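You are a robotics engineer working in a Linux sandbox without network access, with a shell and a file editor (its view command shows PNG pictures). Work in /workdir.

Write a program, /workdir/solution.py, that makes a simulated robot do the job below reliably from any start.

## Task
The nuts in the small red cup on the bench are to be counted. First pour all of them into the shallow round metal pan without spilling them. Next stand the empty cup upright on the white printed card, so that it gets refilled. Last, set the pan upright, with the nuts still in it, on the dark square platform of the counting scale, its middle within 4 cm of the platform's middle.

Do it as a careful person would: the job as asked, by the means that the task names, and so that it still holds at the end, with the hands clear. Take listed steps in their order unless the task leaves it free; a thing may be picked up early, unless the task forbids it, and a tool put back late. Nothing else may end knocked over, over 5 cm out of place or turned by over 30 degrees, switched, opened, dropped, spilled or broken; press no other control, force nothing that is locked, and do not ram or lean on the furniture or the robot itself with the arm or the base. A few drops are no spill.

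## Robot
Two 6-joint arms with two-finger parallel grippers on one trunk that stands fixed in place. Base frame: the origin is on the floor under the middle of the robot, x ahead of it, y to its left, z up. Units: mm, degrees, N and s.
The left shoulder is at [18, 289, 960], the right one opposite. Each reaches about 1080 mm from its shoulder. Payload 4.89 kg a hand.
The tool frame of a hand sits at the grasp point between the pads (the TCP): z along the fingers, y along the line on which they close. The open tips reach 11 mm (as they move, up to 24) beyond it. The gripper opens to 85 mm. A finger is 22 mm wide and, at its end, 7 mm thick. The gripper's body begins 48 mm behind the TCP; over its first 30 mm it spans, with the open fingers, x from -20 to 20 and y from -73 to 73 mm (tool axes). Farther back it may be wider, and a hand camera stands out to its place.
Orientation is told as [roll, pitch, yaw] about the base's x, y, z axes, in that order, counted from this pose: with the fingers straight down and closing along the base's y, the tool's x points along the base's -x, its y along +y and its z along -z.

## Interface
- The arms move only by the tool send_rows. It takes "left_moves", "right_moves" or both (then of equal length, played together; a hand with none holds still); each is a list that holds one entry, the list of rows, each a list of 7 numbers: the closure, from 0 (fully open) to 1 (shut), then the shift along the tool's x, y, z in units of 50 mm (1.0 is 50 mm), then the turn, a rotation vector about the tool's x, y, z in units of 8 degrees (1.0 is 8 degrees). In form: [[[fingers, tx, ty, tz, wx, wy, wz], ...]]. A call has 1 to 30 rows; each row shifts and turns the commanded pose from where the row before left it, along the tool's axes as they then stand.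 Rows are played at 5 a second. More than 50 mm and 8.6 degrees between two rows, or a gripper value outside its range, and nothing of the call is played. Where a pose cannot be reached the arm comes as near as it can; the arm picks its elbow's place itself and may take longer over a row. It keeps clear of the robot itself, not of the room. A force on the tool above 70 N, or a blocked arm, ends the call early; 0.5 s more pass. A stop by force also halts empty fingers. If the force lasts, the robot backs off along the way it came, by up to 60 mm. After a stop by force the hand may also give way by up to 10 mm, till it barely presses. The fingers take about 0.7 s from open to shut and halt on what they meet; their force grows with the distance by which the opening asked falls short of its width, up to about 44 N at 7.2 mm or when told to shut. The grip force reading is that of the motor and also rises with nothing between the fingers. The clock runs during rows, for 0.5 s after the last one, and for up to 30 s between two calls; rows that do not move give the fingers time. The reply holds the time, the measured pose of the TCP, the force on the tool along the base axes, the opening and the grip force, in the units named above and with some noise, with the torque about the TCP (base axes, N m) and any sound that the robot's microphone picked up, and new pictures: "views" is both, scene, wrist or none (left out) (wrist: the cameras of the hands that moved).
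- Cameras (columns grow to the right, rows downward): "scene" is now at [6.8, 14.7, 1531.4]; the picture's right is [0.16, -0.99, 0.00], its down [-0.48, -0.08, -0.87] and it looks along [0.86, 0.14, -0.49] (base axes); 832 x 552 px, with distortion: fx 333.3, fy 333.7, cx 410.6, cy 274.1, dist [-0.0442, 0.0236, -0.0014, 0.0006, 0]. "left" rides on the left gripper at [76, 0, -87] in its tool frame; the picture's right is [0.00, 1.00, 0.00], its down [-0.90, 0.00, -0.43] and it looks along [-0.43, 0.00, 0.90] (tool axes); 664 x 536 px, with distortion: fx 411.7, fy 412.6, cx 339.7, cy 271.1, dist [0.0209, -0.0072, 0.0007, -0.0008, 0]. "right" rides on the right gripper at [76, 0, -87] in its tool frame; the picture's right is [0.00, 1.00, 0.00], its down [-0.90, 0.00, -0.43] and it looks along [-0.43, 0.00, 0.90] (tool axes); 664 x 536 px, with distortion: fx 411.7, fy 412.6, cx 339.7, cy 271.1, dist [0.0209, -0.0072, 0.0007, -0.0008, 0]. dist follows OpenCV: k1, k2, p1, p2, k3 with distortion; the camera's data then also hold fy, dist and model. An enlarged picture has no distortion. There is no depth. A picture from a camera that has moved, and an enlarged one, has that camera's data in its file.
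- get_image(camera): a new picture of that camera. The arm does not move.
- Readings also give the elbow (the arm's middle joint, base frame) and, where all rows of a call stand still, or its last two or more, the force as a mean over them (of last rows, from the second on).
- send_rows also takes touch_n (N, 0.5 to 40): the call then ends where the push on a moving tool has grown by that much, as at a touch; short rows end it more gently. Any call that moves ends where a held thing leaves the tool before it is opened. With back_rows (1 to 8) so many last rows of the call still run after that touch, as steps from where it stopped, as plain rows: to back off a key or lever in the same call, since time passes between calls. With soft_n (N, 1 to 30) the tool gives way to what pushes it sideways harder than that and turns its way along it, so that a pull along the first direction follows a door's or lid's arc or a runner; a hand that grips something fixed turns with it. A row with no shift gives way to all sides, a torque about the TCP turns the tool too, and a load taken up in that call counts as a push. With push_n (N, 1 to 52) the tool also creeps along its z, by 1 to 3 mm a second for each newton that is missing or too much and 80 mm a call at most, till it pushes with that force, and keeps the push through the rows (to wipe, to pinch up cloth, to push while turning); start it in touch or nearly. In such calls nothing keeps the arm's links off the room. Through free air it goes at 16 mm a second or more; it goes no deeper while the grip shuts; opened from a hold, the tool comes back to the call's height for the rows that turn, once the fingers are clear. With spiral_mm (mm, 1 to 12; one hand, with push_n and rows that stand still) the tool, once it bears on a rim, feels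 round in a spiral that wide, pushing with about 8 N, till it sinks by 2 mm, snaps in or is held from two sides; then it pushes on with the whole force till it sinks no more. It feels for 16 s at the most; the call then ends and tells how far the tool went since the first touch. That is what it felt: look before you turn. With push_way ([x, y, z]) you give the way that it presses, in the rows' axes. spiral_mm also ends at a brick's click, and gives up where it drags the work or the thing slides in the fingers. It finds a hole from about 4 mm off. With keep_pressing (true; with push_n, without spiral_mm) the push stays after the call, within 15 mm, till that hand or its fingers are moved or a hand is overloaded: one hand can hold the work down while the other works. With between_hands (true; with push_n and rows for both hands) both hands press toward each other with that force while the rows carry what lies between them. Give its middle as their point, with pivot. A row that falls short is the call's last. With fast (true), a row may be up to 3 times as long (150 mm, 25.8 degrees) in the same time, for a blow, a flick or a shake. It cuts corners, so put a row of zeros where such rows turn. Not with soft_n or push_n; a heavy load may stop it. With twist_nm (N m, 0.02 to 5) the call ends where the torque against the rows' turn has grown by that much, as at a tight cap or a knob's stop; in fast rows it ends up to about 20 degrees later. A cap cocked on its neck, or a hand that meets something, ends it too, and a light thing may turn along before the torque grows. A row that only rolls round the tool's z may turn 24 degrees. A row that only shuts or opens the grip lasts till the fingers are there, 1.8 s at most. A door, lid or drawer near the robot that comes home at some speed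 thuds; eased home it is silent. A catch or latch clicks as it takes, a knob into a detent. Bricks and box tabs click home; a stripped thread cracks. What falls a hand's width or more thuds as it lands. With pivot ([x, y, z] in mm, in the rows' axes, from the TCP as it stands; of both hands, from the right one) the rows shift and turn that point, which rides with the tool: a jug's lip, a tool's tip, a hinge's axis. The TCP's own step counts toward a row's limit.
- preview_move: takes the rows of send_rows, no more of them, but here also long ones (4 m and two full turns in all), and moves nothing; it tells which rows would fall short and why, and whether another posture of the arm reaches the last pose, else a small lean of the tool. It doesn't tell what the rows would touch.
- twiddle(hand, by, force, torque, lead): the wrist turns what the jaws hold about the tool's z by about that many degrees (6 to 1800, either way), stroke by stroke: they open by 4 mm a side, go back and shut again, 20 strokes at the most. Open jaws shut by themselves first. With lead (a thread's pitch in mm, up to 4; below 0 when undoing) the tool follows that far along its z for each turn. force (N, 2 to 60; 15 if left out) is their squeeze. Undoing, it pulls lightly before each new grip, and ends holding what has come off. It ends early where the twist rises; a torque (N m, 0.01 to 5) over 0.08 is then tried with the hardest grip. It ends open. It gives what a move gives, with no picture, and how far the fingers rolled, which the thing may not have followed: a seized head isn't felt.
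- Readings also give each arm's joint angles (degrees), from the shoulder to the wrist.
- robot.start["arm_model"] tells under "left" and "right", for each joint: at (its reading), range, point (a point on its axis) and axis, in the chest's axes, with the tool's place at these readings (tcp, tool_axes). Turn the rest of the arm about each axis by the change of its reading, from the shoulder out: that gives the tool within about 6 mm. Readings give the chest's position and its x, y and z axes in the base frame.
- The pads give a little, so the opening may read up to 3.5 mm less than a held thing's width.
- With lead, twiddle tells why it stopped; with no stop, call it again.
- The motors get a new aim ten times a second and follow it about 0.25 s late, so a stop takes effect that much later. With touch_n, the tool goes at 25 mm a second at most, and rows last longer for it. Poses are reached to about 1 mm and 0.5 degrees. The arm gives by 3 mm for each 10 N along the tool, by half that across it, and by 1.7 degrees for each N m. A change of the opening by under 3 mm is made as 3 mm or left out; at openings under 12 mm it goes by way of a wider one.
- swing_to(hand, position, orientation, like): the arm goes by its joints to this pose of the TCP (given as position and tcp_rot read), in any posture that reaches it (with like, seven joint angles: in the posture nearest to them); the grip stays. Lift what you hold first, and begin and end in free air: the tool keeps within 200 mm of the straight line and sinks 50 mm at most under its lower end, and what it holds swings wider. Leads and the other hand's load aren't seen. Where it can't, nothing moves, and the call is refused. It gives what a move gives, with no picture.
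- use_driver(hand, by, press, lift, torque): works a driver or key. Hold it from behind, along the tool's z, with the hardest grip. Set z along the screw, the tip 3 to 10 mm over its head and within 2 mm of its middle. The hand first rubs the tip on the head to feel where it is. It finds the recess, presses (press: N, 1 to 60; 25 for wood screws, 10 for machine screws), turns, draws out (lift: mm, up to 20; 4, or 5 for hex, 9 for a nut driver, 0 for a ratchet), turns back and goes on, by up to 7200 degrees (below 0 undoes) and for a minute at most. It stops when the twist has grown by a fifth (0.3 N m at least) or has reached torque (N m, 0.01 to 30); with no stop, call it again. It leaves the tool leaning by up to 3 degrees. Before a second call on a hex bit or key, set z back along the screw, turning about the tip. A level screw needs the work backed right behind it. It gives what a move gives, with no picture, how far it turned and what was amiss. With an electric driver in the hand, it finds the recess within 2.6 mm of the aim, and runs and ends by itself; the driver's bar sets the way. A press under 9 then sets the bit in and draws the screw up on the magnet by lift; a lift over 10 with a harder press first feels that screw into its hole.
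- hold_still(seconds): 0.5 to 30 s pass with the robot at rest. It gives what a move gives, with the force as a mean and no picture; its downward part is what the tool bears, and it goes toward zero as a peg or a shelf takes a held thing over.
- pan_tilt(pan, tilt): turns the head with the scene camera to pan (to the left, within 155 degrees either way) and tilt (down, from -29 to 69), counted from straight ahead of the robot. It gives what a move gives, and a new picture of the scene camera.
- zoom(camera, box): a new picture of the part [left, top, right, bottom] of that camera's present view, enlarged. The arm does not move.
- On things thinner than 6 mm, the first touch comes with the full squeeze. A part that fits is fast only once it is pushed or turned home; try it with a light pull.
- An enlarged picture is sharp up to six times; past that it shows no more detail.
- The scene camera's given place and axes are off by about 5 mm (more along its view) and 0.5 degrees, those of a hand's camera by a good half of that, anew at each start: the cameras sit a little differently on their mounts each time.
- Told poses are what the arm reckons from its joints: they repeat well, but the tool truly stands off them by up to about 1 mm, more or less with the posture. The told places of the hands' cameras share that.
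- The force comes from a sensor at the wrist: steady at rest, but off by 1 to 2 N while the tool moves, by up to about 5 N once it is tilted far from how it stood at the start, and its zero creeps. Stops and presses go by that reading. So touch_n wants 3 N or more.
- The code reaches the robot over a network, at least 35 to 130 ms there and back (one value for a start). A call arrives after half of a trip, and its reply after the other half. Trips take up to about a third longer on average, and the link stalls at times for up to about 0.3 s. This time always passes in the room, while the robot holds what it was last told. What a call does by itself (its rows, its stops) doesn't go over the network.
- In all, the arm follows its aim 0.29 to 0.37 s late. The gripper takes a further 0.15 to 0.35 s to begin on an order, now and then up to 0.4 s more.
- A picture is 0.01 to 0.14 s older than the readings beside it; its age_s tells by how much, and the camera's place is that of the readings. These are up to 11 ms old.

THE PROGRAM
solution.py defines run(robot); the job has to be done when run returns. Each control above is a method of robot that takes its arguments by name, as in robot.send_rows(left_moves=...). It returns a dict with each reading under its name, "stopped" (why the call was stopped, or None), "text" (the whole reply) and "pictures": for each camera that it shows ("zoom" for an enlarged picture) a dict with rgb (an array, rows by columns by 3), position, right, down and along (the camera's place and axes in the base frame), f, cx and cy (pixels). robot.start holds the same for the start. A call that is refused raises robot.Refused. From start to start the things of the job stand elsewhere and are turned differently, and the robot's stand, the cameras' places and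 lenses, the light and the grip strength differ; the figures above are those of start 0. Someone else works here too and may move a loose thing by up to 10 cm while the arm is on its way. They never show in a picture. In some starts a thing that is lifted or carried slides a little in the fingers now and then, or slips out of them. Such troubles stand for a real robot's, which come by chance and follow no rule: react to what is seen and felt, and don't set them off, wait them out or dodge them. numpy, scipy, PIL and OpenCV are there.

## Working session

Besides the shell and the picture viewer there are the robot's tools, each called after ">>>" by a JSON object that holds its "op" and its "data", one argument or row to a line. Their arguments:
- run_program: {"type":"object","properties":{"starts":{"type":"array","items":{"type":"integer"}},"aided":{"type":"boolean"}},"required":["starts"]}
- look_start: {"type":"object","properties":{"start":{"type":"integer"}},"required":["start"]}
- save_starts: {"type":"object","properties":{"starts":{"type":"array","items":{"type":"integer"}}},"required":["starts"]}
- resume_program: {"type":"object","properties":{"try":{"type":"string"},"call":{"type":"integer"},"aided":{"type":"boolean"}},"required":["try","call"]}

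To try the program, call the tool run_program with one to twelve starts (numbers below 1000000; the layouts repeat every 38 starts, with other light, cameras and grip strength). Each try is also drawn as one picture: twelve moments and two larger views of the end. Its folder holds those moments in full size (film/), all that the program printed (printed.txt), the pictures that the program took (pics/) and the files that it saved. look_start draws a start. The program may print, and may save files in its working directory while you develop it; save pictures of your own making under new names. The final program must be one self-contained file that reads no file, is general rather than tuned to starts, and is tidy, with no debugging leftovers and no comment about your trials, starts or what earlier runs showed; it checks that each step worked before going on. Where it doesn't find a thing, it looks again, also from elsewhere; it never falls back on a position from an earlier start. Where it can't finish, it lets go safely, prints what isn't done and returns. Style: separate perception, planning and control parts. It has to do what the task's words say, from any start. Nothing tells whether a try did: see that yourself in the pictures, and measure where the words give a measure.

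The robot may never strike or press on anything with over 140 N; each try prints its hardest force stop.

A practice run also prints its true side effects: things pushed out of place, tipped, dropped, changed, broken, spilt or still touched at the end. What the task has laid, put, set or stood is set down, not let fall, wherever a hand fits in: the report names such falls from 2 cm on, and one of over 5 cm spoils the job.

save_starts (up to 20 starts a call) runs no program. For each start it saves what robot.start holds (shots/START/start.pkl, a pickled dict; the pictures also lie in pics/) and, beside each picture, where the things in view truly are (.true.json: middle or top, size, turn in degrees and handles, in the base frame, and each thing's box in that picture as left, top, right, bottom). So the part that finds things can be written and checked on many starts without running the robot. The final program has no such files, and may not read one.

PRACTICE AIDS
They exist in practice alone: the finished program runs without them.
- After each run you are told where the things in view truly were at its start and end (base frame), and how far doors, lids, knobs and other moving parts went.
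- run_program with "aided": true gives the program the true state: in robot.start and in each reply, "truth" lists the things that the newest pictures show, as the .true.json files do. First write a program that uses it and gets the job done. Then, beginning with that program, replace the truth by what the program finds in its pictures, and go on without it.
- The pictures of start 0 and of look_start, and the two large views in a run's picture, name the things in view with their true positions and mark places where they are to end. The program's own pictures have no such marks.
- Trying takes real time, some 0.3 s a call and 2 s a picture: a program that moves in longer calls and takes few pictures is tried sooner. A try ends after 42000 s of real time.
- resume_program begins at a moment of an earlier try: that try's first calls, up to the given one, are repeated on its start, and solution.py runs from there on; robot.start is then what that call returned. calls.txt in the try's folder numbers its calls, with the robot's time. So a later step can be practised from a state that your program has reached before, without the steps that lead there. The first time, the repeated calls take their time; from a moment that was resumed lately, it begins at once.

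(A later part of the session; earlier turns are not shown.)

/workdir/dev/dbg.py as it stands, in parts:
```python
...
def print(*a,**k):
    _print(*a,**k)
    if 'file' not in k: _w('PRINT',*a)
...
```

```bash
    load = transform(np.linalg.inv(grasp), vessel.surface())
    return np.vstack([hand_spheres(opening), np.column_stack([load, np.zeros(len(load))])])


'''+s[b:]
s=s.replace("NUT_DEPTH = 14.0       # how high the nuts may lie in the pan\n","")
s=s.replace('''    tilts: np.ndarray
    poses: np.ndarray   # of the tool, one for each tilt
''','''    tilts: np.ndarray
    cups: np.ndarray    # the cup's pose at each tilt, were its lip on the bench
    poses: np.ndarray   # the tool's pose at each tilt
''')
s=s.replace('''        spheres = loaded_hand(CUP_WIDTH, CUP, grasp)
        heading =''','''        heading =''')
s=s.replace('''            tools = lip @ turn(Y, self.TILTS) @ from_lip @ turn(Z, -side * aside) @ grasp
            option = self.lowest_pour(world, tools, spheres)
''','''            cups = lip @ turn(Y, self.TILTS) @ from_lip @ turn(Z, -side * aside)
            option = self.lowest_pour(world, cups, grasp)
''')
s=s.replace('''    def lowest_pour(self, world, tools, spheres):
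        poses = shift(self.LIP_HEIGHTS[:, None] * Z)[:, None] @ tools
''','''    def lowest_pour(self, world, cups, grasp):
        poses = shift(self.LIP_HEIGHTS[:, None] * Z)[:, None] @ cups @ grasp
''').replace("gap, ease = self.judge(world, poses, spheres)\n        wanted","gap, ease = self.judge(world, poses, loaded_hand(CUP_WIDTH, CUP, grasp))\n        wanted").replace("Pour(self.TILTS, poses[level, each], cost)","Pour(self.TILTS, cups, poses[level, each], cost)")
s=s.replace('''    BACK_OFF = (110.0, 45.0)    # where the hand stops to look on its way in
''','')
a=s.index('    def approach('); b=s.index('        score = np.minimum(gap, 18)')
s=s[:a]+'''    @staticmethod
    def stations(tool):
        """Where the hand stops on its way in to a side grasp: above the cup's height, just short of
        the cup, and around it."""
        return [shift(35 * Z) @ tool @ shift(-110 * Z), tool @ shift(-45 * Z), tool]

    def headings(self, world, foot, grasp):
        """The open hand around a cup that stands there, at each heading, and a score for each."""
        tools = shift(foot) @ turn(Z, self.HEADINGS) @ grasp
        way_in = [tools @ shift(-back * Z) for back in (0, 15, 30, 45, 70)]
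        way_in = np.stack(way_in + self.stations(tools)[:1], axis=1)
        gap, ease = self.judge(replace(world, cup=None), way_in, hand_spheres(FULL_OPENING))
        gap, ease = gap.min(1), ease.min(1)
'''+s[b:]
s=s.replace("    def stations(self, world, foot, grasp, rise):","    def azimuths(self, world, foot, grasp, rise):").replace("self.stations(world,","self.azimuths(world,")
s=s.replace('''def side_grasp(''','''def aimed(orientation, camera, target, distance):
    """The tool so turned, and placed so that its camera (a pose in its frame) faces the target."""
    seen = place_of(orientation @ camera @ shift(distance * Z))
    return shift(target - seen) @ orientation


def free_places(world, vessel, keep_off, toward):
    """Places of bare bench for the vessel, apart from the (place, distance) pairs in keep_off.
    Those nearest to toward come first."""
    roomy = world.free[::3, ::3] > vessel.rim_radius + 12.0
    places = np.column_stack([GRID[::3, ::3][roomy], np.full(roomy.sum(), BENCH_Z)])
    for place, distance in keep_off:
        places = places[level_distance(places, place) > distance]
    return places[np.argsort(level_distance(places, toward))]


def side_grasp(''')
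s=s.replace('''    def transfers(self''','''    def viewpoint(self, camera, target, azimuths):
        """A pose high over the bench from which the hand's camera looks down on the target."""
        for distance, azimuth in product((500.0, 560.0, 640.0), azimuths):
            lean = np.interp(distance, [500, 640], [10, 25])
            pose = aimed(turn(Z, azimuth) @ turn(Y, -lean) @ FINGERS_DOWN, camera, target, distance)
            if self.kinematics.ease(self.kinematics.solve(pose)[0]) > 2 * LEAST_EASE:
                return pose
        raise Trouble("the left hand cannot get a view of that place")

    def transfers(self''')
open('dev/p_plan.py','w').write(s)
E
cat > dev/p_ctrl.py <<'E'


# =================================================================================================
# Control
# =================================================================================================

class Link:
    """The robot, with its newest readings."""

    def __init__(self, robot):
        self.robot = robot
        self.readings = dict(robot.start)

    def call(self, control, **arguments):
        try:
            reply = getattr(self.robot, control)(**arguments)
        except self.robot.Refused as refusal:
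            raise Trouble(f"{control} was refused: {refusal}") from refusal
        self.readings.update(reply)
        return reply

    def look(self, camera):
        return View(self.call("get_image", camera=camera)["pictures"][camera])

    def look_over_bench(self, pan=0.0, tilt=42.0):
        """Turns the head, and enlarges the part of its picture that holds the work area."""
        view = View(self.call("pan_tilt", pan=pan, tilt=tilt)["pictures"]["scene"])
        corners = np.array(list(product(*WORK_AREA, (BENCH_Z, BENCH_Z + RELIEF_TOP / 2))))
        pixels = np.clip(view.project(corners), 0, view.size - 1)
        box = [int(value) for value in (*pixels.min(0), *pixels.max(0))]
        return View(self.call("zoom", camera="scene", box=box)["pictures"]["zoom"])


class Arm:
    """One arm with its hand, and what that hand holds."""

    # For each row: mm and degrees at the most.
    BRISK, LOADED, GENTLE, POURING, FEELING = (40, 7), (22, 5), (10, 3), (5, 1.5), (1.6, 1)

    def __init__(self, link, hand, flipped):
        self.link, self.hand = link, hand
        self.kinematics = Kinematics(link.readings, hand, flipped)
        self.closure = 1 - min(self.width / FULL_OPENING, 1)
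        self.grasp = None
        picture = link.readings["pictures"][hand]
        camera = shift(picture["position"])
        camera[:3, :3] = np.transpose([picture["right"], picture["down"], picture["along"]])
        self.camera = np.linalg.inv(self.pose) @ camera

    def reading(self, name):
        return self.link.readings[f"{self.hand}_{name}"]

    @property
    def pose(self):
        return pose_from_reading(self.reading("position"), self.reading("tcp_rot"))

    @property
    def width(self):
        return self.reading("width")

    @property
    def load_pose(self):
        return self.pose @ np.linalg.inv(self.grasp)

    def look(self):
        return self.link.look(self.hand)

    def send(self, rows, **options):
        return self.link.call("send_rows", **{f"{self.hand}_moves": [rows]}, **options)["stopped"]

    def follow(self, waypoints, pace, **options):
        """Plays the way through the waypoints. Returns why it was stopped, or None."""
        poses = [self.pose, *interpolate([self.pose, *waypoints], *pace)]
        rows = [[self.closure, *(place_of(np.linalg.inv(a) @ b) / 50).tolist(),
                 *(rotation_between(a, b) / 8).tolist()] for a, b in zip(poses[:-1], poses[1:])]
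        for first in range(0, len(rows), 30):
            stopped = self.send(rows[first:first + 30], **options)
            if stopped:
                return stopped
        return None

    def move(self, waypoints, pace, **options):
        """Goes through the waypoints, and checks that the tool arrived."""
        stopped = self.follow(waypoints, pace, **options)
        if stopped:
            raise Trouble(f"the {self.hand} hand was {stopped}")
        if not self.is_at(waypoints[-1]):
            raise Trouble(f"the {self.hand} hand did not get where it was sent")

    def is_at(self, pose):
        return (np.linalg.norm(place_of(self.pose) - place_of(pose)) < 6
                and np.linalg.norm(rotation_between(self.pose, pose)) < 3)

    def swing(self, pose):
        """Goes to the pose by the joints, into the posture that the kinematics stand for."""
        self.link.call("swing_to", hand=self.hand, position=place_of(pose).tolist(),
                       orientation=orientation_reading(pose).tolist(),
                       like=self.kinematics.seven_joints(pose))
        if not self.is_at(pose) or self.reading("joint angles")[5] * self.kinematics.wrist_sign < 0:
            raise Trouble(f"the {self.hand} arm did not take up its posture")

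    def set_opening(self, opening):
        self.closure = 1 - opening / FULL_OPENING
        self.send([[self.closure, 0, 0, 0, 0, 0, 0]])

    def wait(self, seconds):
        self.link.call("hold_still", seconds=seconds)

    def lower_onto(self, level, touch):
        """Lowers what the hand holds till it bears on something. Returns its foot's height then."""
        drop = self.load_pose[2, 3] - level + SLIDE_ALLOWANCE
        if not self.follow([shift(-drop * Z) @ self.pose], self.FEELING, touch_n=touch):
            raise Trouble(f"what the {self.hand} hand lowered met nothing")
        return self.load_pose[2, 3]
E
cat > dev/p_task.py <<'E'


# =================================================================================================
# The job
# =================================================================================================

class Job:
    LEFT_REST = shift([430.0, 430.0, 1250.0]) @ FINGERS_DOWN
    RIGHT_ASIDE = shift([430.0, -430.0, 1250.0]) @ FINGERS_DOWN
    RIGHT_REST = shift([560.0, -440.0, 1130.0]) @ turn(Z, 25) @ side_grasp(30, 0)
    TRIES = 5

    def __init__(self, robot):
        self.link = Link(robot)
        self.left = Arm(self.link, "left", flipped=False)
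        self.right = Arm(self.link, "right", flipped=True)
        self.pan_planner = PanPlanner(self.left.kinematics)
        self.cup_planner = CupPlanner(self.right.kinematics)
        self.world = self.card = self.platform = None
        self.last_seen = {}     # where each thing's middle was last known to be
        self.bias = {}          # each hand camera's error, learnt from a vessel that still stood
        self.bad_pinches = []   # azimuths around the pan at which its wall could not be pinched
        self.poured = False

    def run(self):
        steps = [("find the things", self.survey),
                 ("pour the nuts into the pan", self.pour_nuts),
                 ("stand the cup on the card", self.stand_cup_on_card),
                 ("set the pan on the scale", self.set_pan_on_scale)]
        for number, (name, step) in enumerate(steps):
            if not self.persist(name, step):
                print("Not done:", "; ".join(name for name, _ in steps[number:]))
                return
        print("Done: the nuts are in the pan, the cup is on the card, the pan is on the scale.")

    def persist(self, name, step):
        """Does a step. After any trouble the hands are freed, and it begins anew by looking."""
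        for _ in range(self.TRIES):
            try:
                step()
                return True
            except Trouble as trouble:
                print(f"Trying to {name}: {trouble}.")
                self.free_hands()
        return False

    # ---- Looking --------------------------------------------------------------------------------

    def survey(self):
        """Finds the four things with the head, measures them with the hands, and maps the rest."""
        self.left.move([self.LEFT_REST], Arm.BRISK)
        if self.right.reading("joint angles")[5] > 0:
            self.right.move([self.RIGHT_ASIDE], Arm.BRISK)
        overview = self.link.look_over_bench()
        self.right.swing(self.RIGHT_REST)
        rough = {name: self.spot(name, overview) for name in FINDERS}
        for name in FINDERS:
            if rough[name] is None:
                self.search(name)

        views = [overview]
        for name, azimuths in (("platform", (-35, -25, -50)), ("pan", (-60, -45, -30))):
            views.append(self.watch(self.last_seen[name], azimuths))
            if self.spot(name, views[-1]) is None:
                self.search(name)
        if rough["platform"] is not None:
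            overview.position += self.last_seen["platform"] - rough["platform"]
        views.append(self.right.look())
        for name in ("cup", "card"):
            self.spot(name, overview)

        things = [self.last_seen["cup"] + CUP.surface(), self.last_seen["pan"] + PAN.surface(),
                  transform(self.card, box_corners(CARD_SIZE, 0.0)),
                  transform(self.platform, np.vstack([
                      box_corners(PLATFORM_SIZE, PLATFORM_LIP),
                      box_corners(SCALE_SIZE, SCALE_HEIGHT) + (BENCH_Z - PLATFORM_Z) * Z]))]
        known = [things] + [things + finger_outlines(view, arm.camera) for view, arm in
                            zip(views[1:], (self.left, self.left, self.right))]
        self.world = replace(World.from_relief(*bench_relief(views, known, self.platform)),
                             cup=self.last_seen["cup"], pan=self.last_seen["pan"])

    def spot(self, name, view, anywhere=False):
        """Looks for a thing in the view and notes where it is. Returns its middle, or None."""
        found = FINDERS[name](view, None if anywhere else self.last_seen.get(name))
        if found is None:
            return None
        if name in ("card", "platform"):
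            setattr(self, name, found)
            found = place_of(found)
        self.note(name, found)
        return found

    def note(self, name, place):
        self.last_seen[name] = place
        if self.world is not None and name in ("cup", "pan"):
            self.world = replace(self.world, **{name: place})

    def watch(self, target, azimuths=(-60, -70, -50, -40)):
        """Brings the left hand's camera to bear on the target, and takes a picture."""
        pose = self.pan_planner.viewpoint(self.left.camera, target, azimuths)
        if not self.left.is_at(pose):
            self.travel(self.left, pose)
        return self.left.look()

    def locate(self, name):
        """Where the thing is now: seen by the left hand where it last was, or searched for."""
        found = self.spot(name, self.watch(self.last_seen[name]))
        return self.search(name) if found is None else found

    def search(self, name):
        """Looks for a thing from other sides, with the head and with the left hand."""
        def views():
            self.travel(self.right, self.RIGHT_REST)
            if name in self.last_seen:
                yield self.watch(self.last_seen[name], (-20, -35, -50))
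            self.travel(self.left, self.LEFT_REST)
            for pan in (0.0, -20.0, 20.0):
                yield self.link.look_over_bench(pan)
            for y in (300.0, 50.0, -200.0, -350.0):
                yield self.watch(np.array([740.0, y, BENCH_Z]), (-30, -50, -70))

        for view in views():
            found = self.spot(name, view, anywhere=True)
            if found is not None:
                closer = self.spot(name, self.watch(found, (-35, -50, -65)))
                return found if closer is None else closer
        raise Trouble(f"the {name} is nowhere in sight")

    # ---- Moving ---------------------------------------------------------------------------------

    def planner_of(self, arm):
        return self.pan_planner if arm is self.left else self.cup_planner

    def travel(self, arm, goal):
        """Takes the hand, and what it holds, to the goal by a free way."""
        if arm.grasp is None:
            spheres, pace = hand_spheres(arm.width), Arm.BRISK
        else:
            vessel = PAN if arm is self.left else CUP
            spheres, pace = loaded_hand(arm.width, vessel, arm.grasp), Arm.LOADED
        if self.world is None:
            arm.move([goal], pace)
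        else:
            arm.move(self.planner_of(arm).route(self.world, arm.pose, goal, spheres), pace)

    def free_hands(self):
        """Sets down whatever is held, on the bench if there is a way, and lifts the hands clear."""
        for arm, put_back in ((self.right, self.put_cup_back), (self.left, self.put_pan_back)):
            for _ in range(3):
                try:
                    if arm.grasp is not None:
                        put_back()
                    self.withdraw(arm)
                    break
                except Trouble as trouble:
                    print(f"Freeing the {arm.hand} hand: {trouble}.")

    def withdraw(self, arm):
        """Opens an empty hand and, if it is low over the bench, draws it back and up."""
        arm.grasp = None
        if arm.pose[2, 3] < BENCH_Z + 150:
            arm.set_opening(FULL_OPENING if arm is self.right else PAN_OPENING)
            clear = arm.pose @ shift(-50 * Z)
            arm.move([clear, shift(60 * Z) @ clear], Arm.GENTLE)

    # ---- The cup --------------------------------------------------------------------------------

    def take_cup(self):
        """Grasps the cup from the side, looking again at each stop on the way in, and lifts it."""
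        arm = self.right
        arm.set_opening(FULL_OPENING)
        tool, grasp = self.plan_cup_grasp()
        station = 0
        for _ in range(12):
            pose = self.cup_planner.stations(tool)[station]
            if station == 0:
                self.travel(arm, pose)
            else:
                arm.move([pose], Arm.GENTLE, touch_n=10)
            expected = place_of(tool @ np.linalg.inv(grasp))
            if station == 2:
                break
            seen = self.spot("cup", arm.look())
            if seen is not None and level_distance(seen, expected) < 10:
                tool = shift(seen - expected) @ tool
                station += 1
                continue
            arm.move(self.cup_planner.stations(tool)[:1], Arm.GENTLE)
            if seen is None:
                self.search("cup")
            tool, grasp = self.plan_cup_grasp()
            station = 0
        else:
            raise Trouble("the cup does not stay in one place")

        seen = held_cup(arm.look(), arm.pose, grasp)
        if seen is None or level_distance(place_of(seen), place_of(grasp)) > 9:
            raise Trouble("the cup is not between the fingers")
        arm.set_opening(0.0)
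        seen = held_cup(arm.look(), arm.pose, grasp)
        if seen is None or abs(arm.width - CUP_WIDTH) > 5:
            raise Trouble("the fingers did not close on the cup")
        arm.grasp, self.bias["cup"] = grasp, np.linalg.inv(seen) @ grasp
        self.last_seen["cup"] = place_of(arm.load_pose) * [1, 1, 0] + BENCH_Z * Z
        self.world = replace(self.world, cup=None)
        arm.move([shift(CARRY_HEIGHT * Z) @ arm.pose], Arm.GENTLE)
        self.check_cup()

    def plan_cup_grasp(self):
        """The best grasp from which the rest of the cup's errand can be done."""
        for tool, grasp in self.cup_planner.grasps(self.world, self.world.cup):
            if self.poured or self.cup_planner.pour(replace(self.world, cup=None), grasp):
                return tool, grasp
        raise Trouble("the hand has no room to take the cup for pouring")

    def see_cup_in_hand(self):
        """Measures how the cup sits in the fingers now. Returns the picture."""
        arm = self.right
        view = arm.look()
        seen = held_cup(view, arm.pose, arm.grasp @ np.linalg.inv(self.bias["cup"]))
        if abs(arm.width - CUP_WIDTH) > 12 or (seen is None and arm.width < CUP_WIDTH - 5):
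            self.last_seen["cup"] = place_of(arm.load_pose) * [1, 1, 0] + BENCH_Z * Z
            arm.grasp = None
            raise Trouble("the cup has slipped out of the fingers")
        if seen is not None:
            arm.grasp = seen @ self.bias["cup"]
        return view

    def check_cup(self):
        """Measures the grasp, and gives it up if it is no longer a safe one."""
        view = self.see_cup_in_hand()
        if not 24 < self.right.grasp[2, 3] < CUP.height - 20:
            raise Trouble("the cup has slid in the fingers")
        return view

    def put_cup(self, foot):
        """Stands the held cup down there, lets go and draws the hand back."""
        self.hover_cup(foot)
        self.release_cup(foot)

    def hover_cup(self, foot):
        arm = self.right
        tool = self.cup_planner.set_down(self.world, foot, arm.grasp)
        self.travel(arm, shift(CARRY_HEIGHT * Z) @ tool)
        self.see_cup_in_hand()

    def release_cup(self, foot):
        arm = self.right
        heading = azimuth_of(arm.load_pose[:3, 0])
        arm.move([shift(foot + CARRY_HEIGHT * Z) @ turn(Z, heading) @ arm.grasp], Arm.GENTLE)
        for _ in range(3):
            arm.lower_onto(foot[2], touch=3.5)
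            self.see_cup_in_hand()
            if arm.load_pose[2, 3] < foot[2] + 8:
                break
        else:
            arm.move([shift(CARRY_HEIGHT * Z) @ arm.pose], Arm.GENTLE)
            raise Trouble("something is in the way under the cup")
        self.note("cup", place_of(arm.load_pose) * [1, 1, 0] + BENCH_Z * Z)
        arm.set_opening(FULL_OPENING)
        arm.grasp = None
        arm.move(self.cup_planner.stations(arm.pose)[1::-1], Arm.GENTLE)

    def put_cup_back(self):
        try:
            self.see_cup_in_hand()
        except Trouble:
            return
        taken = [(self.world.pan, PAN.rim_radius + CUP.rim_radius + 15),
                 (self.last_seen["card"], 0 if self.poured else 100)]
        here = place_of(self.right.load_pose)
        for foot in free_places(self.world, CUP, taken, here)[:200]:
            if self.cup_planner.headings(self.world, foot, self.right.grasp)[1].max() > 12:
                self.put_cup(foot)
                return
        raise Trouble("there is no free place for the cup")

    def pour_nuts(self):
        arm = self.right
        self.locate("pan")
        if self.spot("cup", self.left.look()) is None and self.spot("cup", arm.look()) is None:
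            self.search("cup")
        grasp = side_grasp(*CupPlanner.GRASPS[0])
        if self.cup_planner.pour(replace(self.world, cup=None), grasp) is None:
            self.bring_pan_nearer(grasp)
        self.watch(self.world.pan)
        self.take_cup()

        for _ in range(self.TRIES):
            pan = self.locate("pan")
            pour = self.cup_planner.pour(self.world, arm.grasp)
            if pour is None:
                raise Trouble("the pan is out of reach for pouring")
            self.travel(arm, pour.poses[0])
            self.check_cup()
            if self.pan_is_still_at(pan) and self.tip_cup(pour, pan):
                break
        else:
            raise Trouble("the pan does not stay in one place")
        if nuts_in_cup(self.see_cup_in_hand(), arm.load_pose @ self.cup_bias_in_room()):
            raise Trouble("there are still nuts in the cup")
        self.poured = True

    def cup_bias_in_room(self):
        grasp = self.right.grasp
        return grasp @ self.bias["cup"] @ np.linalg.inv(grasp)

    def pan_is_still_at(self, place):
        seen = find_pan(self.left.look(), place)
        return seen is not None and level_distance(seen, place) < 8

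    def tip_cup(self, pour, pan):
        """Tips the cup in stages and turns it back up. False if the pan was moved meanwhile."""
        arm = self.right
        tilt = 0.0
        try:
            for next_tilt in (40.0, 70.0, 90.0, 100.0, 110.0, 120.0, 130.0, 140.0):
                grasp = arm.grasp
                tilt, poses = next_tilt, pour.between(tilt, next_tilt)[1:]
                arm.move(poses, Arm.POURING if tilt > 70 else Arm.GENTLE)
                view = self.see_cup_in_hand()
                if tilt <= 100 and not self.pan_is_still_at(pan):
                    return False
                if np.linalg.norm(place_of(arm.grasp) - place_of(grasp)) > 4:
                    refitted = self.cup_planner.lowest_pour(self.world, pour.cups, arm.grasp)
                    if refitted is None:
                        raise Trouble("the cup has slid in the fingers")
                    pour = refitted
                    arm.move(pour.between(tilt, tilt), Arm.POURING)
            for _ in range(3):
                arm.wait(1.0)
                view = self.see_cup_in_hand()
                if not nuts_in_cup(view, arm.load_pose @ self.cup_bias_in_room()):
                    break
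                arm.move([shift(6 * Z) @ arm.pose, arm.pose] * 4, Arm.GENTLE)
            return True
        finally:
            if arm.grasp is not None:
                reached = 10 * np.floor(tilt_of(arm.load_pose) / 10 + 0.2)
                arm.move(pour.between(max(min(reached, tilt), 0), 0), Arm.LOADED)

    def stand_cup_on_card(self):
        arm = self.right
        if arm.grasp is None:
            self.locate("cup")
            self.travel(self.left, self.LEFT_REST)
            self.take_cup()
        self.hover_cup(self.last_seen["card"])
        for _ in range(self.TRIES):
            card = self.locate("card")
            hovering = place_of(arm.load_pose)
            seen = find_cup(self.left.look(), hovering, floor=hovering[2])
            if seen is not None and level_distance(seen, hovering) < 15:
                card = card + hovering - seen
            if level_distance(card, hovering) < 25:
                break
            self.travel(self.left, self.LEFT_REST)
            self.hover_cup(card)
        else:
            raise Trouble("the card does not stay in one place")
        self.release_cup(card)
        self.check_cup_on_card(arm.look())

    def check_cup_on_card(self, view):
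        cup, card = (self.spot(name, view) for name in ("cup", "card"))
        if cup is None or card is None:
            view = self.watch(self.last_seen["cup"])
            cup, card = (self.spot(name, view) for name in ("cup", "card"))
        if cup is None:
            raise Trouble("the cup does not stand where it was put")
        if card is None:
            raise Trouble("the card does not show under the cup")
        offset = np.abs(transform(np.linalg.inv(self.card), cup[None])[0, :2])
        LOG.append(('oncard', offset))
        if np.any(offset > np.divide(CARD_SIZE, 2) - CUP.foot_radius + 6):
            raise Trouble("the cup stands off the middle of the card")

    # ---- The pan --------------------------------------------------------------------------------

    def bring_pan_nearer(self, grasp):
        """Moves the empty pan to a free place where the right hand can pour into it."""
        taken = [(self.world.cup, PAN.rim_radius + CUP.rim_radius + 60),
                 (self.last_seen["card"], PAN.rim_radius + 130)]
        toward = 0.75 * self.world.pan + 0.25 * self.right.kinematics.base
        for foot in free_places(self.world, PAN, taken, toward)[:120:3]:
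            world = replace(self.world, pan=foot)
            if (self.cup_planner.pour(replace(world, cup=None), grasp)
                    and self.cup_planner.grasps(world, world.cup)
                    and self.pan_planner.transfers(self.world, foot)):
                self.carry_pan(foot)
                return
        raise Trouble("there is no place for the pan within the right hand's reach")

    def carry_pan(self, goal):
        arm = self.left
        put = self.take_pan(goal)
        heading = azimuth_of((put @ np.linalg.inv(arm.grasp))[:3, 0])
        above = shift(goal + (CARRY_HEIGHT + PLATFORM_LIP) * Z) @ turn(Z, heading)
        self.travel(arm, above @ arm.grasp)
        self.see_pan_in_hand()
        self.release_pan(goal)

    def plan_pan_transfer(self, goal):
        for pick, put, grasp in self.pan_planner.transfers(self.world, goal):
            azimuth = azimuth_of(place_of(pick) - self.world.pan)
            if all(abs((azimuth - bad + 180) % 360 - 180) > 35 for bad in self.bad_pinches[-2:]):
                return pick, put, grasp
        raise Trouble("the left hand has no room to take the pan there")

    def take_pan(self, goal):
        """Pinches the pan's wall and lifts it a little. Returns the tool's pose for the goal."""
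        arm = self.left
        arm.set_opening(PAN_OPENING)
        for _ in range(self.TRIES):
            pick, put, grasp = self.plan_pan_transfer(goal)
            expected = self.world.pan
            self.travel(arm, pick @ shift(-PanPlanner.BACK_OFF * Z))
            seen = self.spot("pan", arm.look())
            if seen is None:
                self.search("pan")
            elif level_distance(seen, expected) < 15:
                pick = shift(seen - expected) @ pick
                break
        else:
            raise Trouble("the pan does not stay in one place")

        self.bad_pinches.append(azimuth_of(place_of(pick) - self.world.pan))
        arm.move([pick @ shift(-45 * Z)], Arm.GENTLE)
        arm.move([pick], Arm.POURING, touch_n=8)
        arm.set_opening(0.0)
        seen = held_pan(arm.look(), arm.pose, grasp)
        if seen is None or not 1.2 < arm.width < 6:
            raise Trouble("the fingers did not close on the pan's bare wall")
        self.bad_pinches.pop()
        arm.grasp = seen
        self.world = replace(self.world, pan=None)
        arm.move([shift(CARRY_HEIGHT * Z) @ arm.pose], Arm.GENTLE)
        self.see_pan_in_hand()
        if arm.grasp[2, 3] > grasp[2, 3] + 12 or tilt_of(arm.load_pose) > 12:
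            raise Trouble("the pan has slid in the fingers")
        return put

    def see_pan_in_hand(self):
        arm = self.left
        seen = held_pan(arm.look(), arm.pose, arm.grasp)
        if arm.width < 1.2:
            self.last_seen["pan"] = place_of(arm.load_pose) * [1, 1, 0] + BENCH_Z * Z
            arm.grasp = None
            raise Trouble("the pan has slipped out of the fingers")
        if seen is not None:
            arm.grasp = seen

    def release_pan(self, foot):
        arm = self.left
        heading = azimuth_of(arm.load_pose[:3, 0])
        arm.move([shift(foot + CARRY_HEIGHT * Z) @ turn(Z, heading) @ arm.grasp], Arm.GENTLE)
        for _ in range(3):
            arm.lower_onto(foot[2], touch=4.5)
            self.see_pan_in_hand()
            if arm.load_pose[2, 3] < foot[2] + 7:
                break
        else:
            arm.move([shift(CARRY_HEIGHT * Z) @ arm.pose], Arm.GENTLE)
            raise Trouble("something is in the way under the pan")
        self.note("pan", place_of(arm.load_pose) * [1, 1, 0] + foot[2] * Z)
        arm.set_opening(PAN_OPENING)
        arm.grasp = None
        arm.move([arm.pose @ shift(-PanPlanner.BACK_OFF * Z)], Arm.GENTLE)

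    def put_pan_back(self):
        try:
            self.see_pan_in_hand()
        except Trouble:
            return
        arm = self.left
        here = place_of(arm.load_pose)
        foot = self.last_seen["pan"]
        if self.poured and level_distance(here, self.last_seen["platform"]) < 40:
            foot = self.last_seen["platform"]
        heading = azimuth_of(arm.load_pose[:3, 0])
        self.travel(arm, shift(foot + CARRY_HEIGHT * Z) @ turn(Z, heading) @ arm.grasp)
        self.release_pan(foot)

    def set_pan_on_scale(self):
        self.travel(self.right, self.RIGHT_REST)
        if not self.pan_is_on_platform():
            self.locate("platform")
            self.locate("pan")
            self.carry_pan(self.last_seen["platform"])
            if not self.pan_is_on_platform():
                raise Trouble("the pan does not stand in the middle of the platform")
        self.travel(self.left, self.LEFT_REST)

    def pan_is_on_platform(self):
        platform = self.last_seen["platform"]
        if level_distance(self.last_seen["pan"], platform) > 100:
            return False
        pan = find_pan(self.watch(platform), platform, floor=PLATFORM_Z)
        return pan is not None and level_distance(pan, platform) < 30


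def run(robot):
    Job(robot).run()
E
cat >> dev/p_see.py <<'E'


def finger_outlines(view, camera):
    """Points around each open finger of the hand that took the view; camera is in its frame."""
    pose = shift(view.position)
    pose[:3, :3] = view.axes.T
    corners = np.array(list(product((-14.0, 14.0), (42.0, 74.0), (-45.0, 8.0))))
    return [transform(pose @ np.linalg.inv(camera), corners * [1, side, 1]) for side in (1, -1)]


FINDERS = {"cup": find_cup, "pan": find_pan, "card": find_card, "platform": find_platform}
E
cat > dev/dbg.py <<'E'


# ---- development only ----
import pickle, sys, time, traceback
_f=open('log.txt','w')
def _w(*a): print(*a,file=_f,flush=True)
_S={'truth':{},'n':0,'pic':0,'job':None}
def _r(v): return np.round(v,1).tolist() if isinstance(v,(np.ndarray,float,np.floating)) else v
class _Log:
    def append(s,e): _w('      .',*[round(float(x),2) if isinstance(x,(float,np.floating)) else _r(x) for x in e])
LOG=_Log()
_N={'cup':'nut cup','pan':'soil pan','card':'test card','platform':'counting scale pan top'}
def _true(name):
    t=_S['truth'].get(_N[name]); return None if t is None else np.array(t.get('centre',t.get('top')))
_call=Link.call
def _dcall(self,control,**kw):
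    rep=_call(self,control,**kw); _S['n']+=1
    for t in rep.get('truth') or []:
        old=_S['truth'].get(t['name']); _S['truth'][t['name']]=t
        if old and t['name'] in _N.values() and 'centre' in t:
            d=np.array(t['centre'])-old['centre']; j=_S['job']
            held=(t['name']=='nut cup' and j.right.closure==1) or (t['name']=='soil pan' and j.left.closure==1)
            if np.linalg.norm(d)>2.5 and not held: _w('!! MOVED',t['name'],old['centre'],'->',t['centre'],'tilt',t['tilt'])
    st=' < '.join(f.name for f in traceback.extract_stack()[::-1] if f.name in vars(Job) and f.name not in('run','persist'))
    h='left' if ('left_moves' in kw or kw.get('camera')=='left') else 'right'
    extra=''
    if control=='send_rows':
        extra=f"{h} n={len(kw[h+'_moves'][0])} p={rep[h+'_position']} w={rep[h+'_width']} F={rep[h+'_ft_force']} {(rep['stopped'] or '')[:110]}"
        j=_S['job']; arm=getattr(j,h); nm='cup' if h=='right' else 'pan'
        if arm.closure==1 and _true(nm) is not None: extra+=f" inhand={np.round(transform(np.linalg.inv(arm.pose),_true(nm)[None])[0]).tolist()} tilt={_S['truth'][_N[nm]]['tilt']}"
    for c,p in (rep.get('pictures') or {}).items():
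        if control in('get_image','zoom'):
            extra+=c; j=_S['job']
            pickle.dump(dict(pic={k:v for k,v in p.items() if k!='rgb'},cam=c,truth=dict(_S['truth']),where=st,tool={a.hand:a.pose for a in(j.left,j.right)},grasp={a.hand:a.grasp for a in(j.left,j.right)},seen=dict(j.last_seen)),open(f"v{_S['n']:03d}.pkl",'wb'))
            cv2.imwrite(f"v{_S['n']:03d}.jpg",p['rgb'][...,::-1],[cv2.IMWRITE_JPEG_QUALITY,97,cv2.IMWRITE_JPEG_SAMPLING_FACTOR,cv2.IMWRITE_JPEG_SAMPLING_FACTOR_444])
    snd=[l for l in rep['text'].split('\n') if 'sound' in l.lower() or 'heard' in l.lower()]
    _w(f"{_S['n']} t={rep.get('t')} {control} [{st}] {extra}",*snd)
    return rep
Link.call=_dcall
_spot=Job.spot
def _dspot(self,name,view,anywhere=False):
    r=_spot(self,name,view,anywhere); t=_true(name)
    _w('   spot',name,None if r is None else _r(r),'' if r is None or t is None else f'err {_r((r-t)[:2])}'); return r
Job.spot=_dspot
def _wrap_inhand(meth,nm,hand,V):
    f=getattr(Job,meth)
    def g(self):
        r=f(self); arm=getattr(self,hand); t=_true(nm); c=transform(arm.load_pose,np.array([[0,0,V.height/2]]))[0]
        _w('   inhand',nm,'grasp',_r(place_of(arm.grasp)),'tilt',_r(tilt_of(arm.load_pose)),'' if t is None else f"err {_r(c-t)} true tilt {_S['truth'][_N[nm]]['tilt']}"); return r
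    setattr(Job,meth,g)
_wrap_inhand('see_cup_in_hand','cup','right',CUP); _wrap_inhand('see_pan_in_hand','pan','left',PAN)
_rel=bench_relief
def bench_relief(views,known,platform):
    r=_rel(views,known,platform); pickle.dump(dict(known=known,platform=platform,out=r,pos=[v.position for v in views]),open('relief.pkl','wb')); return r
_print=print
def print(*a,**k):
    _print(*a,**k)
    if 'file' not in k: _w('PRINT',*a)
def run(robot):
    for t in robot.start.get('truth') or []: _S['truth'][t['name']]=t
    j=_S['job']=Job(robot); j.run()
E
cat > dev/build.sh <<'E'
#!/bin/bash
cd /workdir/dev
if [ "$1" = final ]; then cat p_base.py p_see.py p_plan.py p_ctrl.py p_task.py | grep -v 'LOG.append' > ../solution.py
else cat p_base.py p_see.py p_plan.py p_ctrl.py p_task.py dbg.py $1 > ../solution.py; fi
python3 -m py_compile ../solution.py
E
chmod +x dev/build.sh; dev/build.sh
```

```text
(no output)
```

>>> {"op": "run_program", "data": {
  "starts": [1],
  "aided": true
}}

```text
start 1: the program ran to its end; ended at 732 s after 527 calls; force stops 0; side effects: none; picture: runs/008_start1/film.png
truly, at the start (base frame, mm): nut cup middle [659.0, -169.0, 898.0], turned -5.0 degrees; soil pan middle [710.0, 200.0, 885.0], turned 0.0 degrees; test card middle [657.0, -344.0, 861.0], turned -142.0 degrees; counting scale pan top top [870.0, -30.0, 932.0], turned -90.0 degrees; counting scale switch middle [743.0, -125.0, 896.0], turned to -0.0 degrees (shut 0.0, open 24.0); counting scale tare key middle [744.0, -80.0, 900.0], slid to -0.0 (shut 0.0, open 3.0)
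truly, at the end (base frame, mm): nut cup middle [660.0, -338.0, 900.0], turned 11.0 degrees; soil pan middle [822.0, 43.0, 965.0], turned -1.0 degrees; test card middle [658.0, -343.0, 861.0], turned -142.0 degrees; counting scale pan top top [870.0, -30.0, 931.0], turned -90.0 degrees; counting scale switch middle [743.0, -125.0, 896.0], turned to -0.0 degrees (shut 0.0, open 24.0); counting scale tare key middle [744.0, -80.0, 900.0], slid to -0.0 (shut 0.0, open 3.0)
truly, parts that move: counting scale switch turns from 0 (shut) to 24 (open) degrees: -0 at the start, -0 to -0 on the way, -0 at the end; counting scale tare key slides from 0 (shut) to 3 (open) mm: -0 at the start, -0 to -0 on the way, -0 at the end; counting scale pan slides from -1 (shut) to 7 (open) mm: 0 at the start, 0 to 0.5 on the way, 0.5 at the end; label printer print key slides from 0 (shut) to 3 (open) mm: -0 at the start, -0 to -0 on the way, -0 at the end; label printer lid turns from 0 (shut) to 100 (open) degrees: -0 at the start, -0 to -0 on the way, -0 at the end; reflow oven start key slides from 0 (shut) to 3 (open) mm: -0 at the start, -0 to -0 on the way, -0 at the end
Trying to pour the nuts into the pan: the pan does not stay in one place.
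Trying to pour the nuts into the pan: the pan does not stay in one place.
Trying to stand the cup on the card: the card does not stay in one place.
Trying to set the pan on the scale: the left hand was stopped in row 16 (left hand): the held thing left the tool; the commanded pose is now the measured one.
Trying to set the pan on the scale: the platform is nowhere in sight.
Trying to set the pan on the scale: the platform is nowhere in sight.
Trying to set the pan on the scale: the platform is nowhere in sight.
Trying to set the pan on the scale: the platform is nowhere in sight.
Not done: set the pan on the scale
```

```bash
cd /workdir/runs/008_start1; cat > ../../dev/lg.py <<'E'
import sys,re
lines=open(sys.argv[1]).read().split('\n'); a,b=int(sys.argv[2]),int(sys.argv[3]); n=0; out=''
for l in lines:
    m=re.match(r'(\d+) t=(\S+) (\w+) \[(\w*)[^\]]*\] ?(.*)',l)
    if m:
        n=int(m[1])
        if a<=n<=b:
            e=re.sub(r' F=\[[^,]*, [^,]*, ',' Fz=[',m[5]); e=re.sub(r'\.\d(?=[,\]])','',e).replace(', ',',').replace('stopped in row','STOP')
            out+=f"\n{n} {m[4]} {e if m[3] in('send_rows','get_image') else m[3]}"
    elif a<=n<=b: out+=' |'+l.strip().replace(', ',',')
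print(out)
E
python3 ../../dev/lg.py log.txt 0 42 | cut -c1-190
```

```text
1 survey left n=6 p=[429,429,1249] w=85.2 Fz=[0] 
2 survey right n=5 p=[430,-429,1250] w=85.2 Fz=[-0] 
3 survey pan_tilt
4 survey zoom
5 survey swing_to |. cup 0.74 0.97 |spot cup [675.3,-160.6,860.0] err [16.3,8.4] |. 0.62 0.86 |spot pan [722.0,213.4,860.0] err [12.0,13.4] |. 0.8 0.98 |spot card [674.6,-338.0,862.0] err [1
6 travel left n=12 p=[721,97,1267] w=85.2 Fz=[0] 
7 watch left |. 0.7 0.95 |spot platform [868.8,-29.5,932.0] err [-1.2,0.5]
8 travel left n=8 p=[621,385,1194] w=85.2 Fz=[0] 
9 watch left |. 0.62 0.84 |spot pan [711.0,198.4,860.0] err [1.0,-1.6]
10 survey right |. cup 0.74 0.97 |spot cup [658.5,-171.0,860.0] err [-0.5,-2.0] |. 0.8 0.98 |spot card [657.8,-348.4,862.0] err [0.8,-4.4]
11 travel left n=1 p=[610,372,1194] w=85.2 Fz=[0] 
12 watch left |. 0.62 0.85 |spot pan [711.0,198.0,860.0] err [1.0,-2.0]
13 pour_nuts left |. cup 0.57 0.69 |spot cup [659.2,-169.8,860.0] err [0.2,-0.8]
14 watch left
15 take_cup right n=1 p=[555,-442,1132] w=85.2 Fz=[1] 
16 travel right n=8 p=[554,-178,981] w=85.2 Fz=[2] 
17 take_cup right |. cup 0.79 0.77 |spot cup [662.6,-166.6,860.0] err [3.6,2.4]
18 take_cup right n=9 p=[617,-169,919] w=85.2 Fz=[2] 
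19 take_cup right |. cup 0.88 0.9 |spot cup [662.0,-167.0,860.0] err [3.0,2.0]
20 take_cup right n=5 p=[657,-167,900] w=85.2 Fz=[2] 
21 take_cup right |. held 0.89
22 take_cup right n=1 p=[658,-167,900] w=67.2 Fz=[2]  inhand=[-1,0,3] tilt=0
23 take_cup right |. held 0.84
24 take_cup right n=4 p=[658,-167,934] w=67.2 Fz=[0]  inhand=[-2,0,3] tilt=0
25 see_cup_in_hand right |. held 0.84 |inhand cup grasp [-4.2,0.0,39.6] tilt 0.7 err [2.2,0.6,0.5] true tilt 0
26 watch left |. 0.62 0.85 |spot pan [711.4,198.0,860.0] err [1.4,-2.0]
27 travel right n=22 p=[751,143,978] w=67.2 Fz=[-0]  inhand=[-1,0,3] tilt=1
28 see_cup_in_hand right |. held 0.85 |inhand cup grasp [-3.7,-0.2,39.4] tilt 0.4 err [-0.0,1.9,0.5] true tilt 1
29 pan_is_still_at left |. 0.62 0.8
30 tip_cup right n=16 p=[759,132,991] w=67.2 Fz=[-0]  inhand=[-2,0,3] tilt=40
31 see_cup_in_hand right |. held 0.87 |inhand cup grasp [-3.5,-0.2,40.3] tilt 39.9 err [0.1,1.4,-1.0] true tilt 40
32 pan_is_still_at left |. 0.62 0.87
33 tip_cup right n=12 p=[756,135,973] w=67.2 Fz=[-0]  inhand=[-2,0,3] tilt=70
34 see_cup_in_hand right |. held 0.89 |inhand cup grasp [-3.0,-0.4,40.4] tilt 70.5 err [0.1,0.3,-0.8] true tilt 70
35 pan_is_still_at left |. 0.62 0.85
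36 tip_cup right n=14 p=[749,145,967] w=67.2 Fz=[0]  inhand=[-2,0,3] tilt=90
37 see_cup_in_hand right |. held 0.84 |inhand cup grasp [-2.9,-0.1,40.4] tilt 90.7 err [0.7,0.1,-0.6] true tilt 90
38 pan_is_still_at left |. 0.62 0.68
39 tip_cup right n=7 p=[744,149,968] w=67.2 Fz=[0]  inhand=[-2,-0,3] tilt=100
40 see_cup_in_hand right |. held 0.92 |inhand cup grasp [-3.3,-0.1,41.0] tilt 100.6 err [1.1,0.1,-0.6] true tilt 100
41 pan_is_still_at left |. 0.62 0.59
42 tip_cup right n=21 p=[750,143,979] w=67.2 Fz=[-0]  inhand=[-2,-0,2] tilt=1
```

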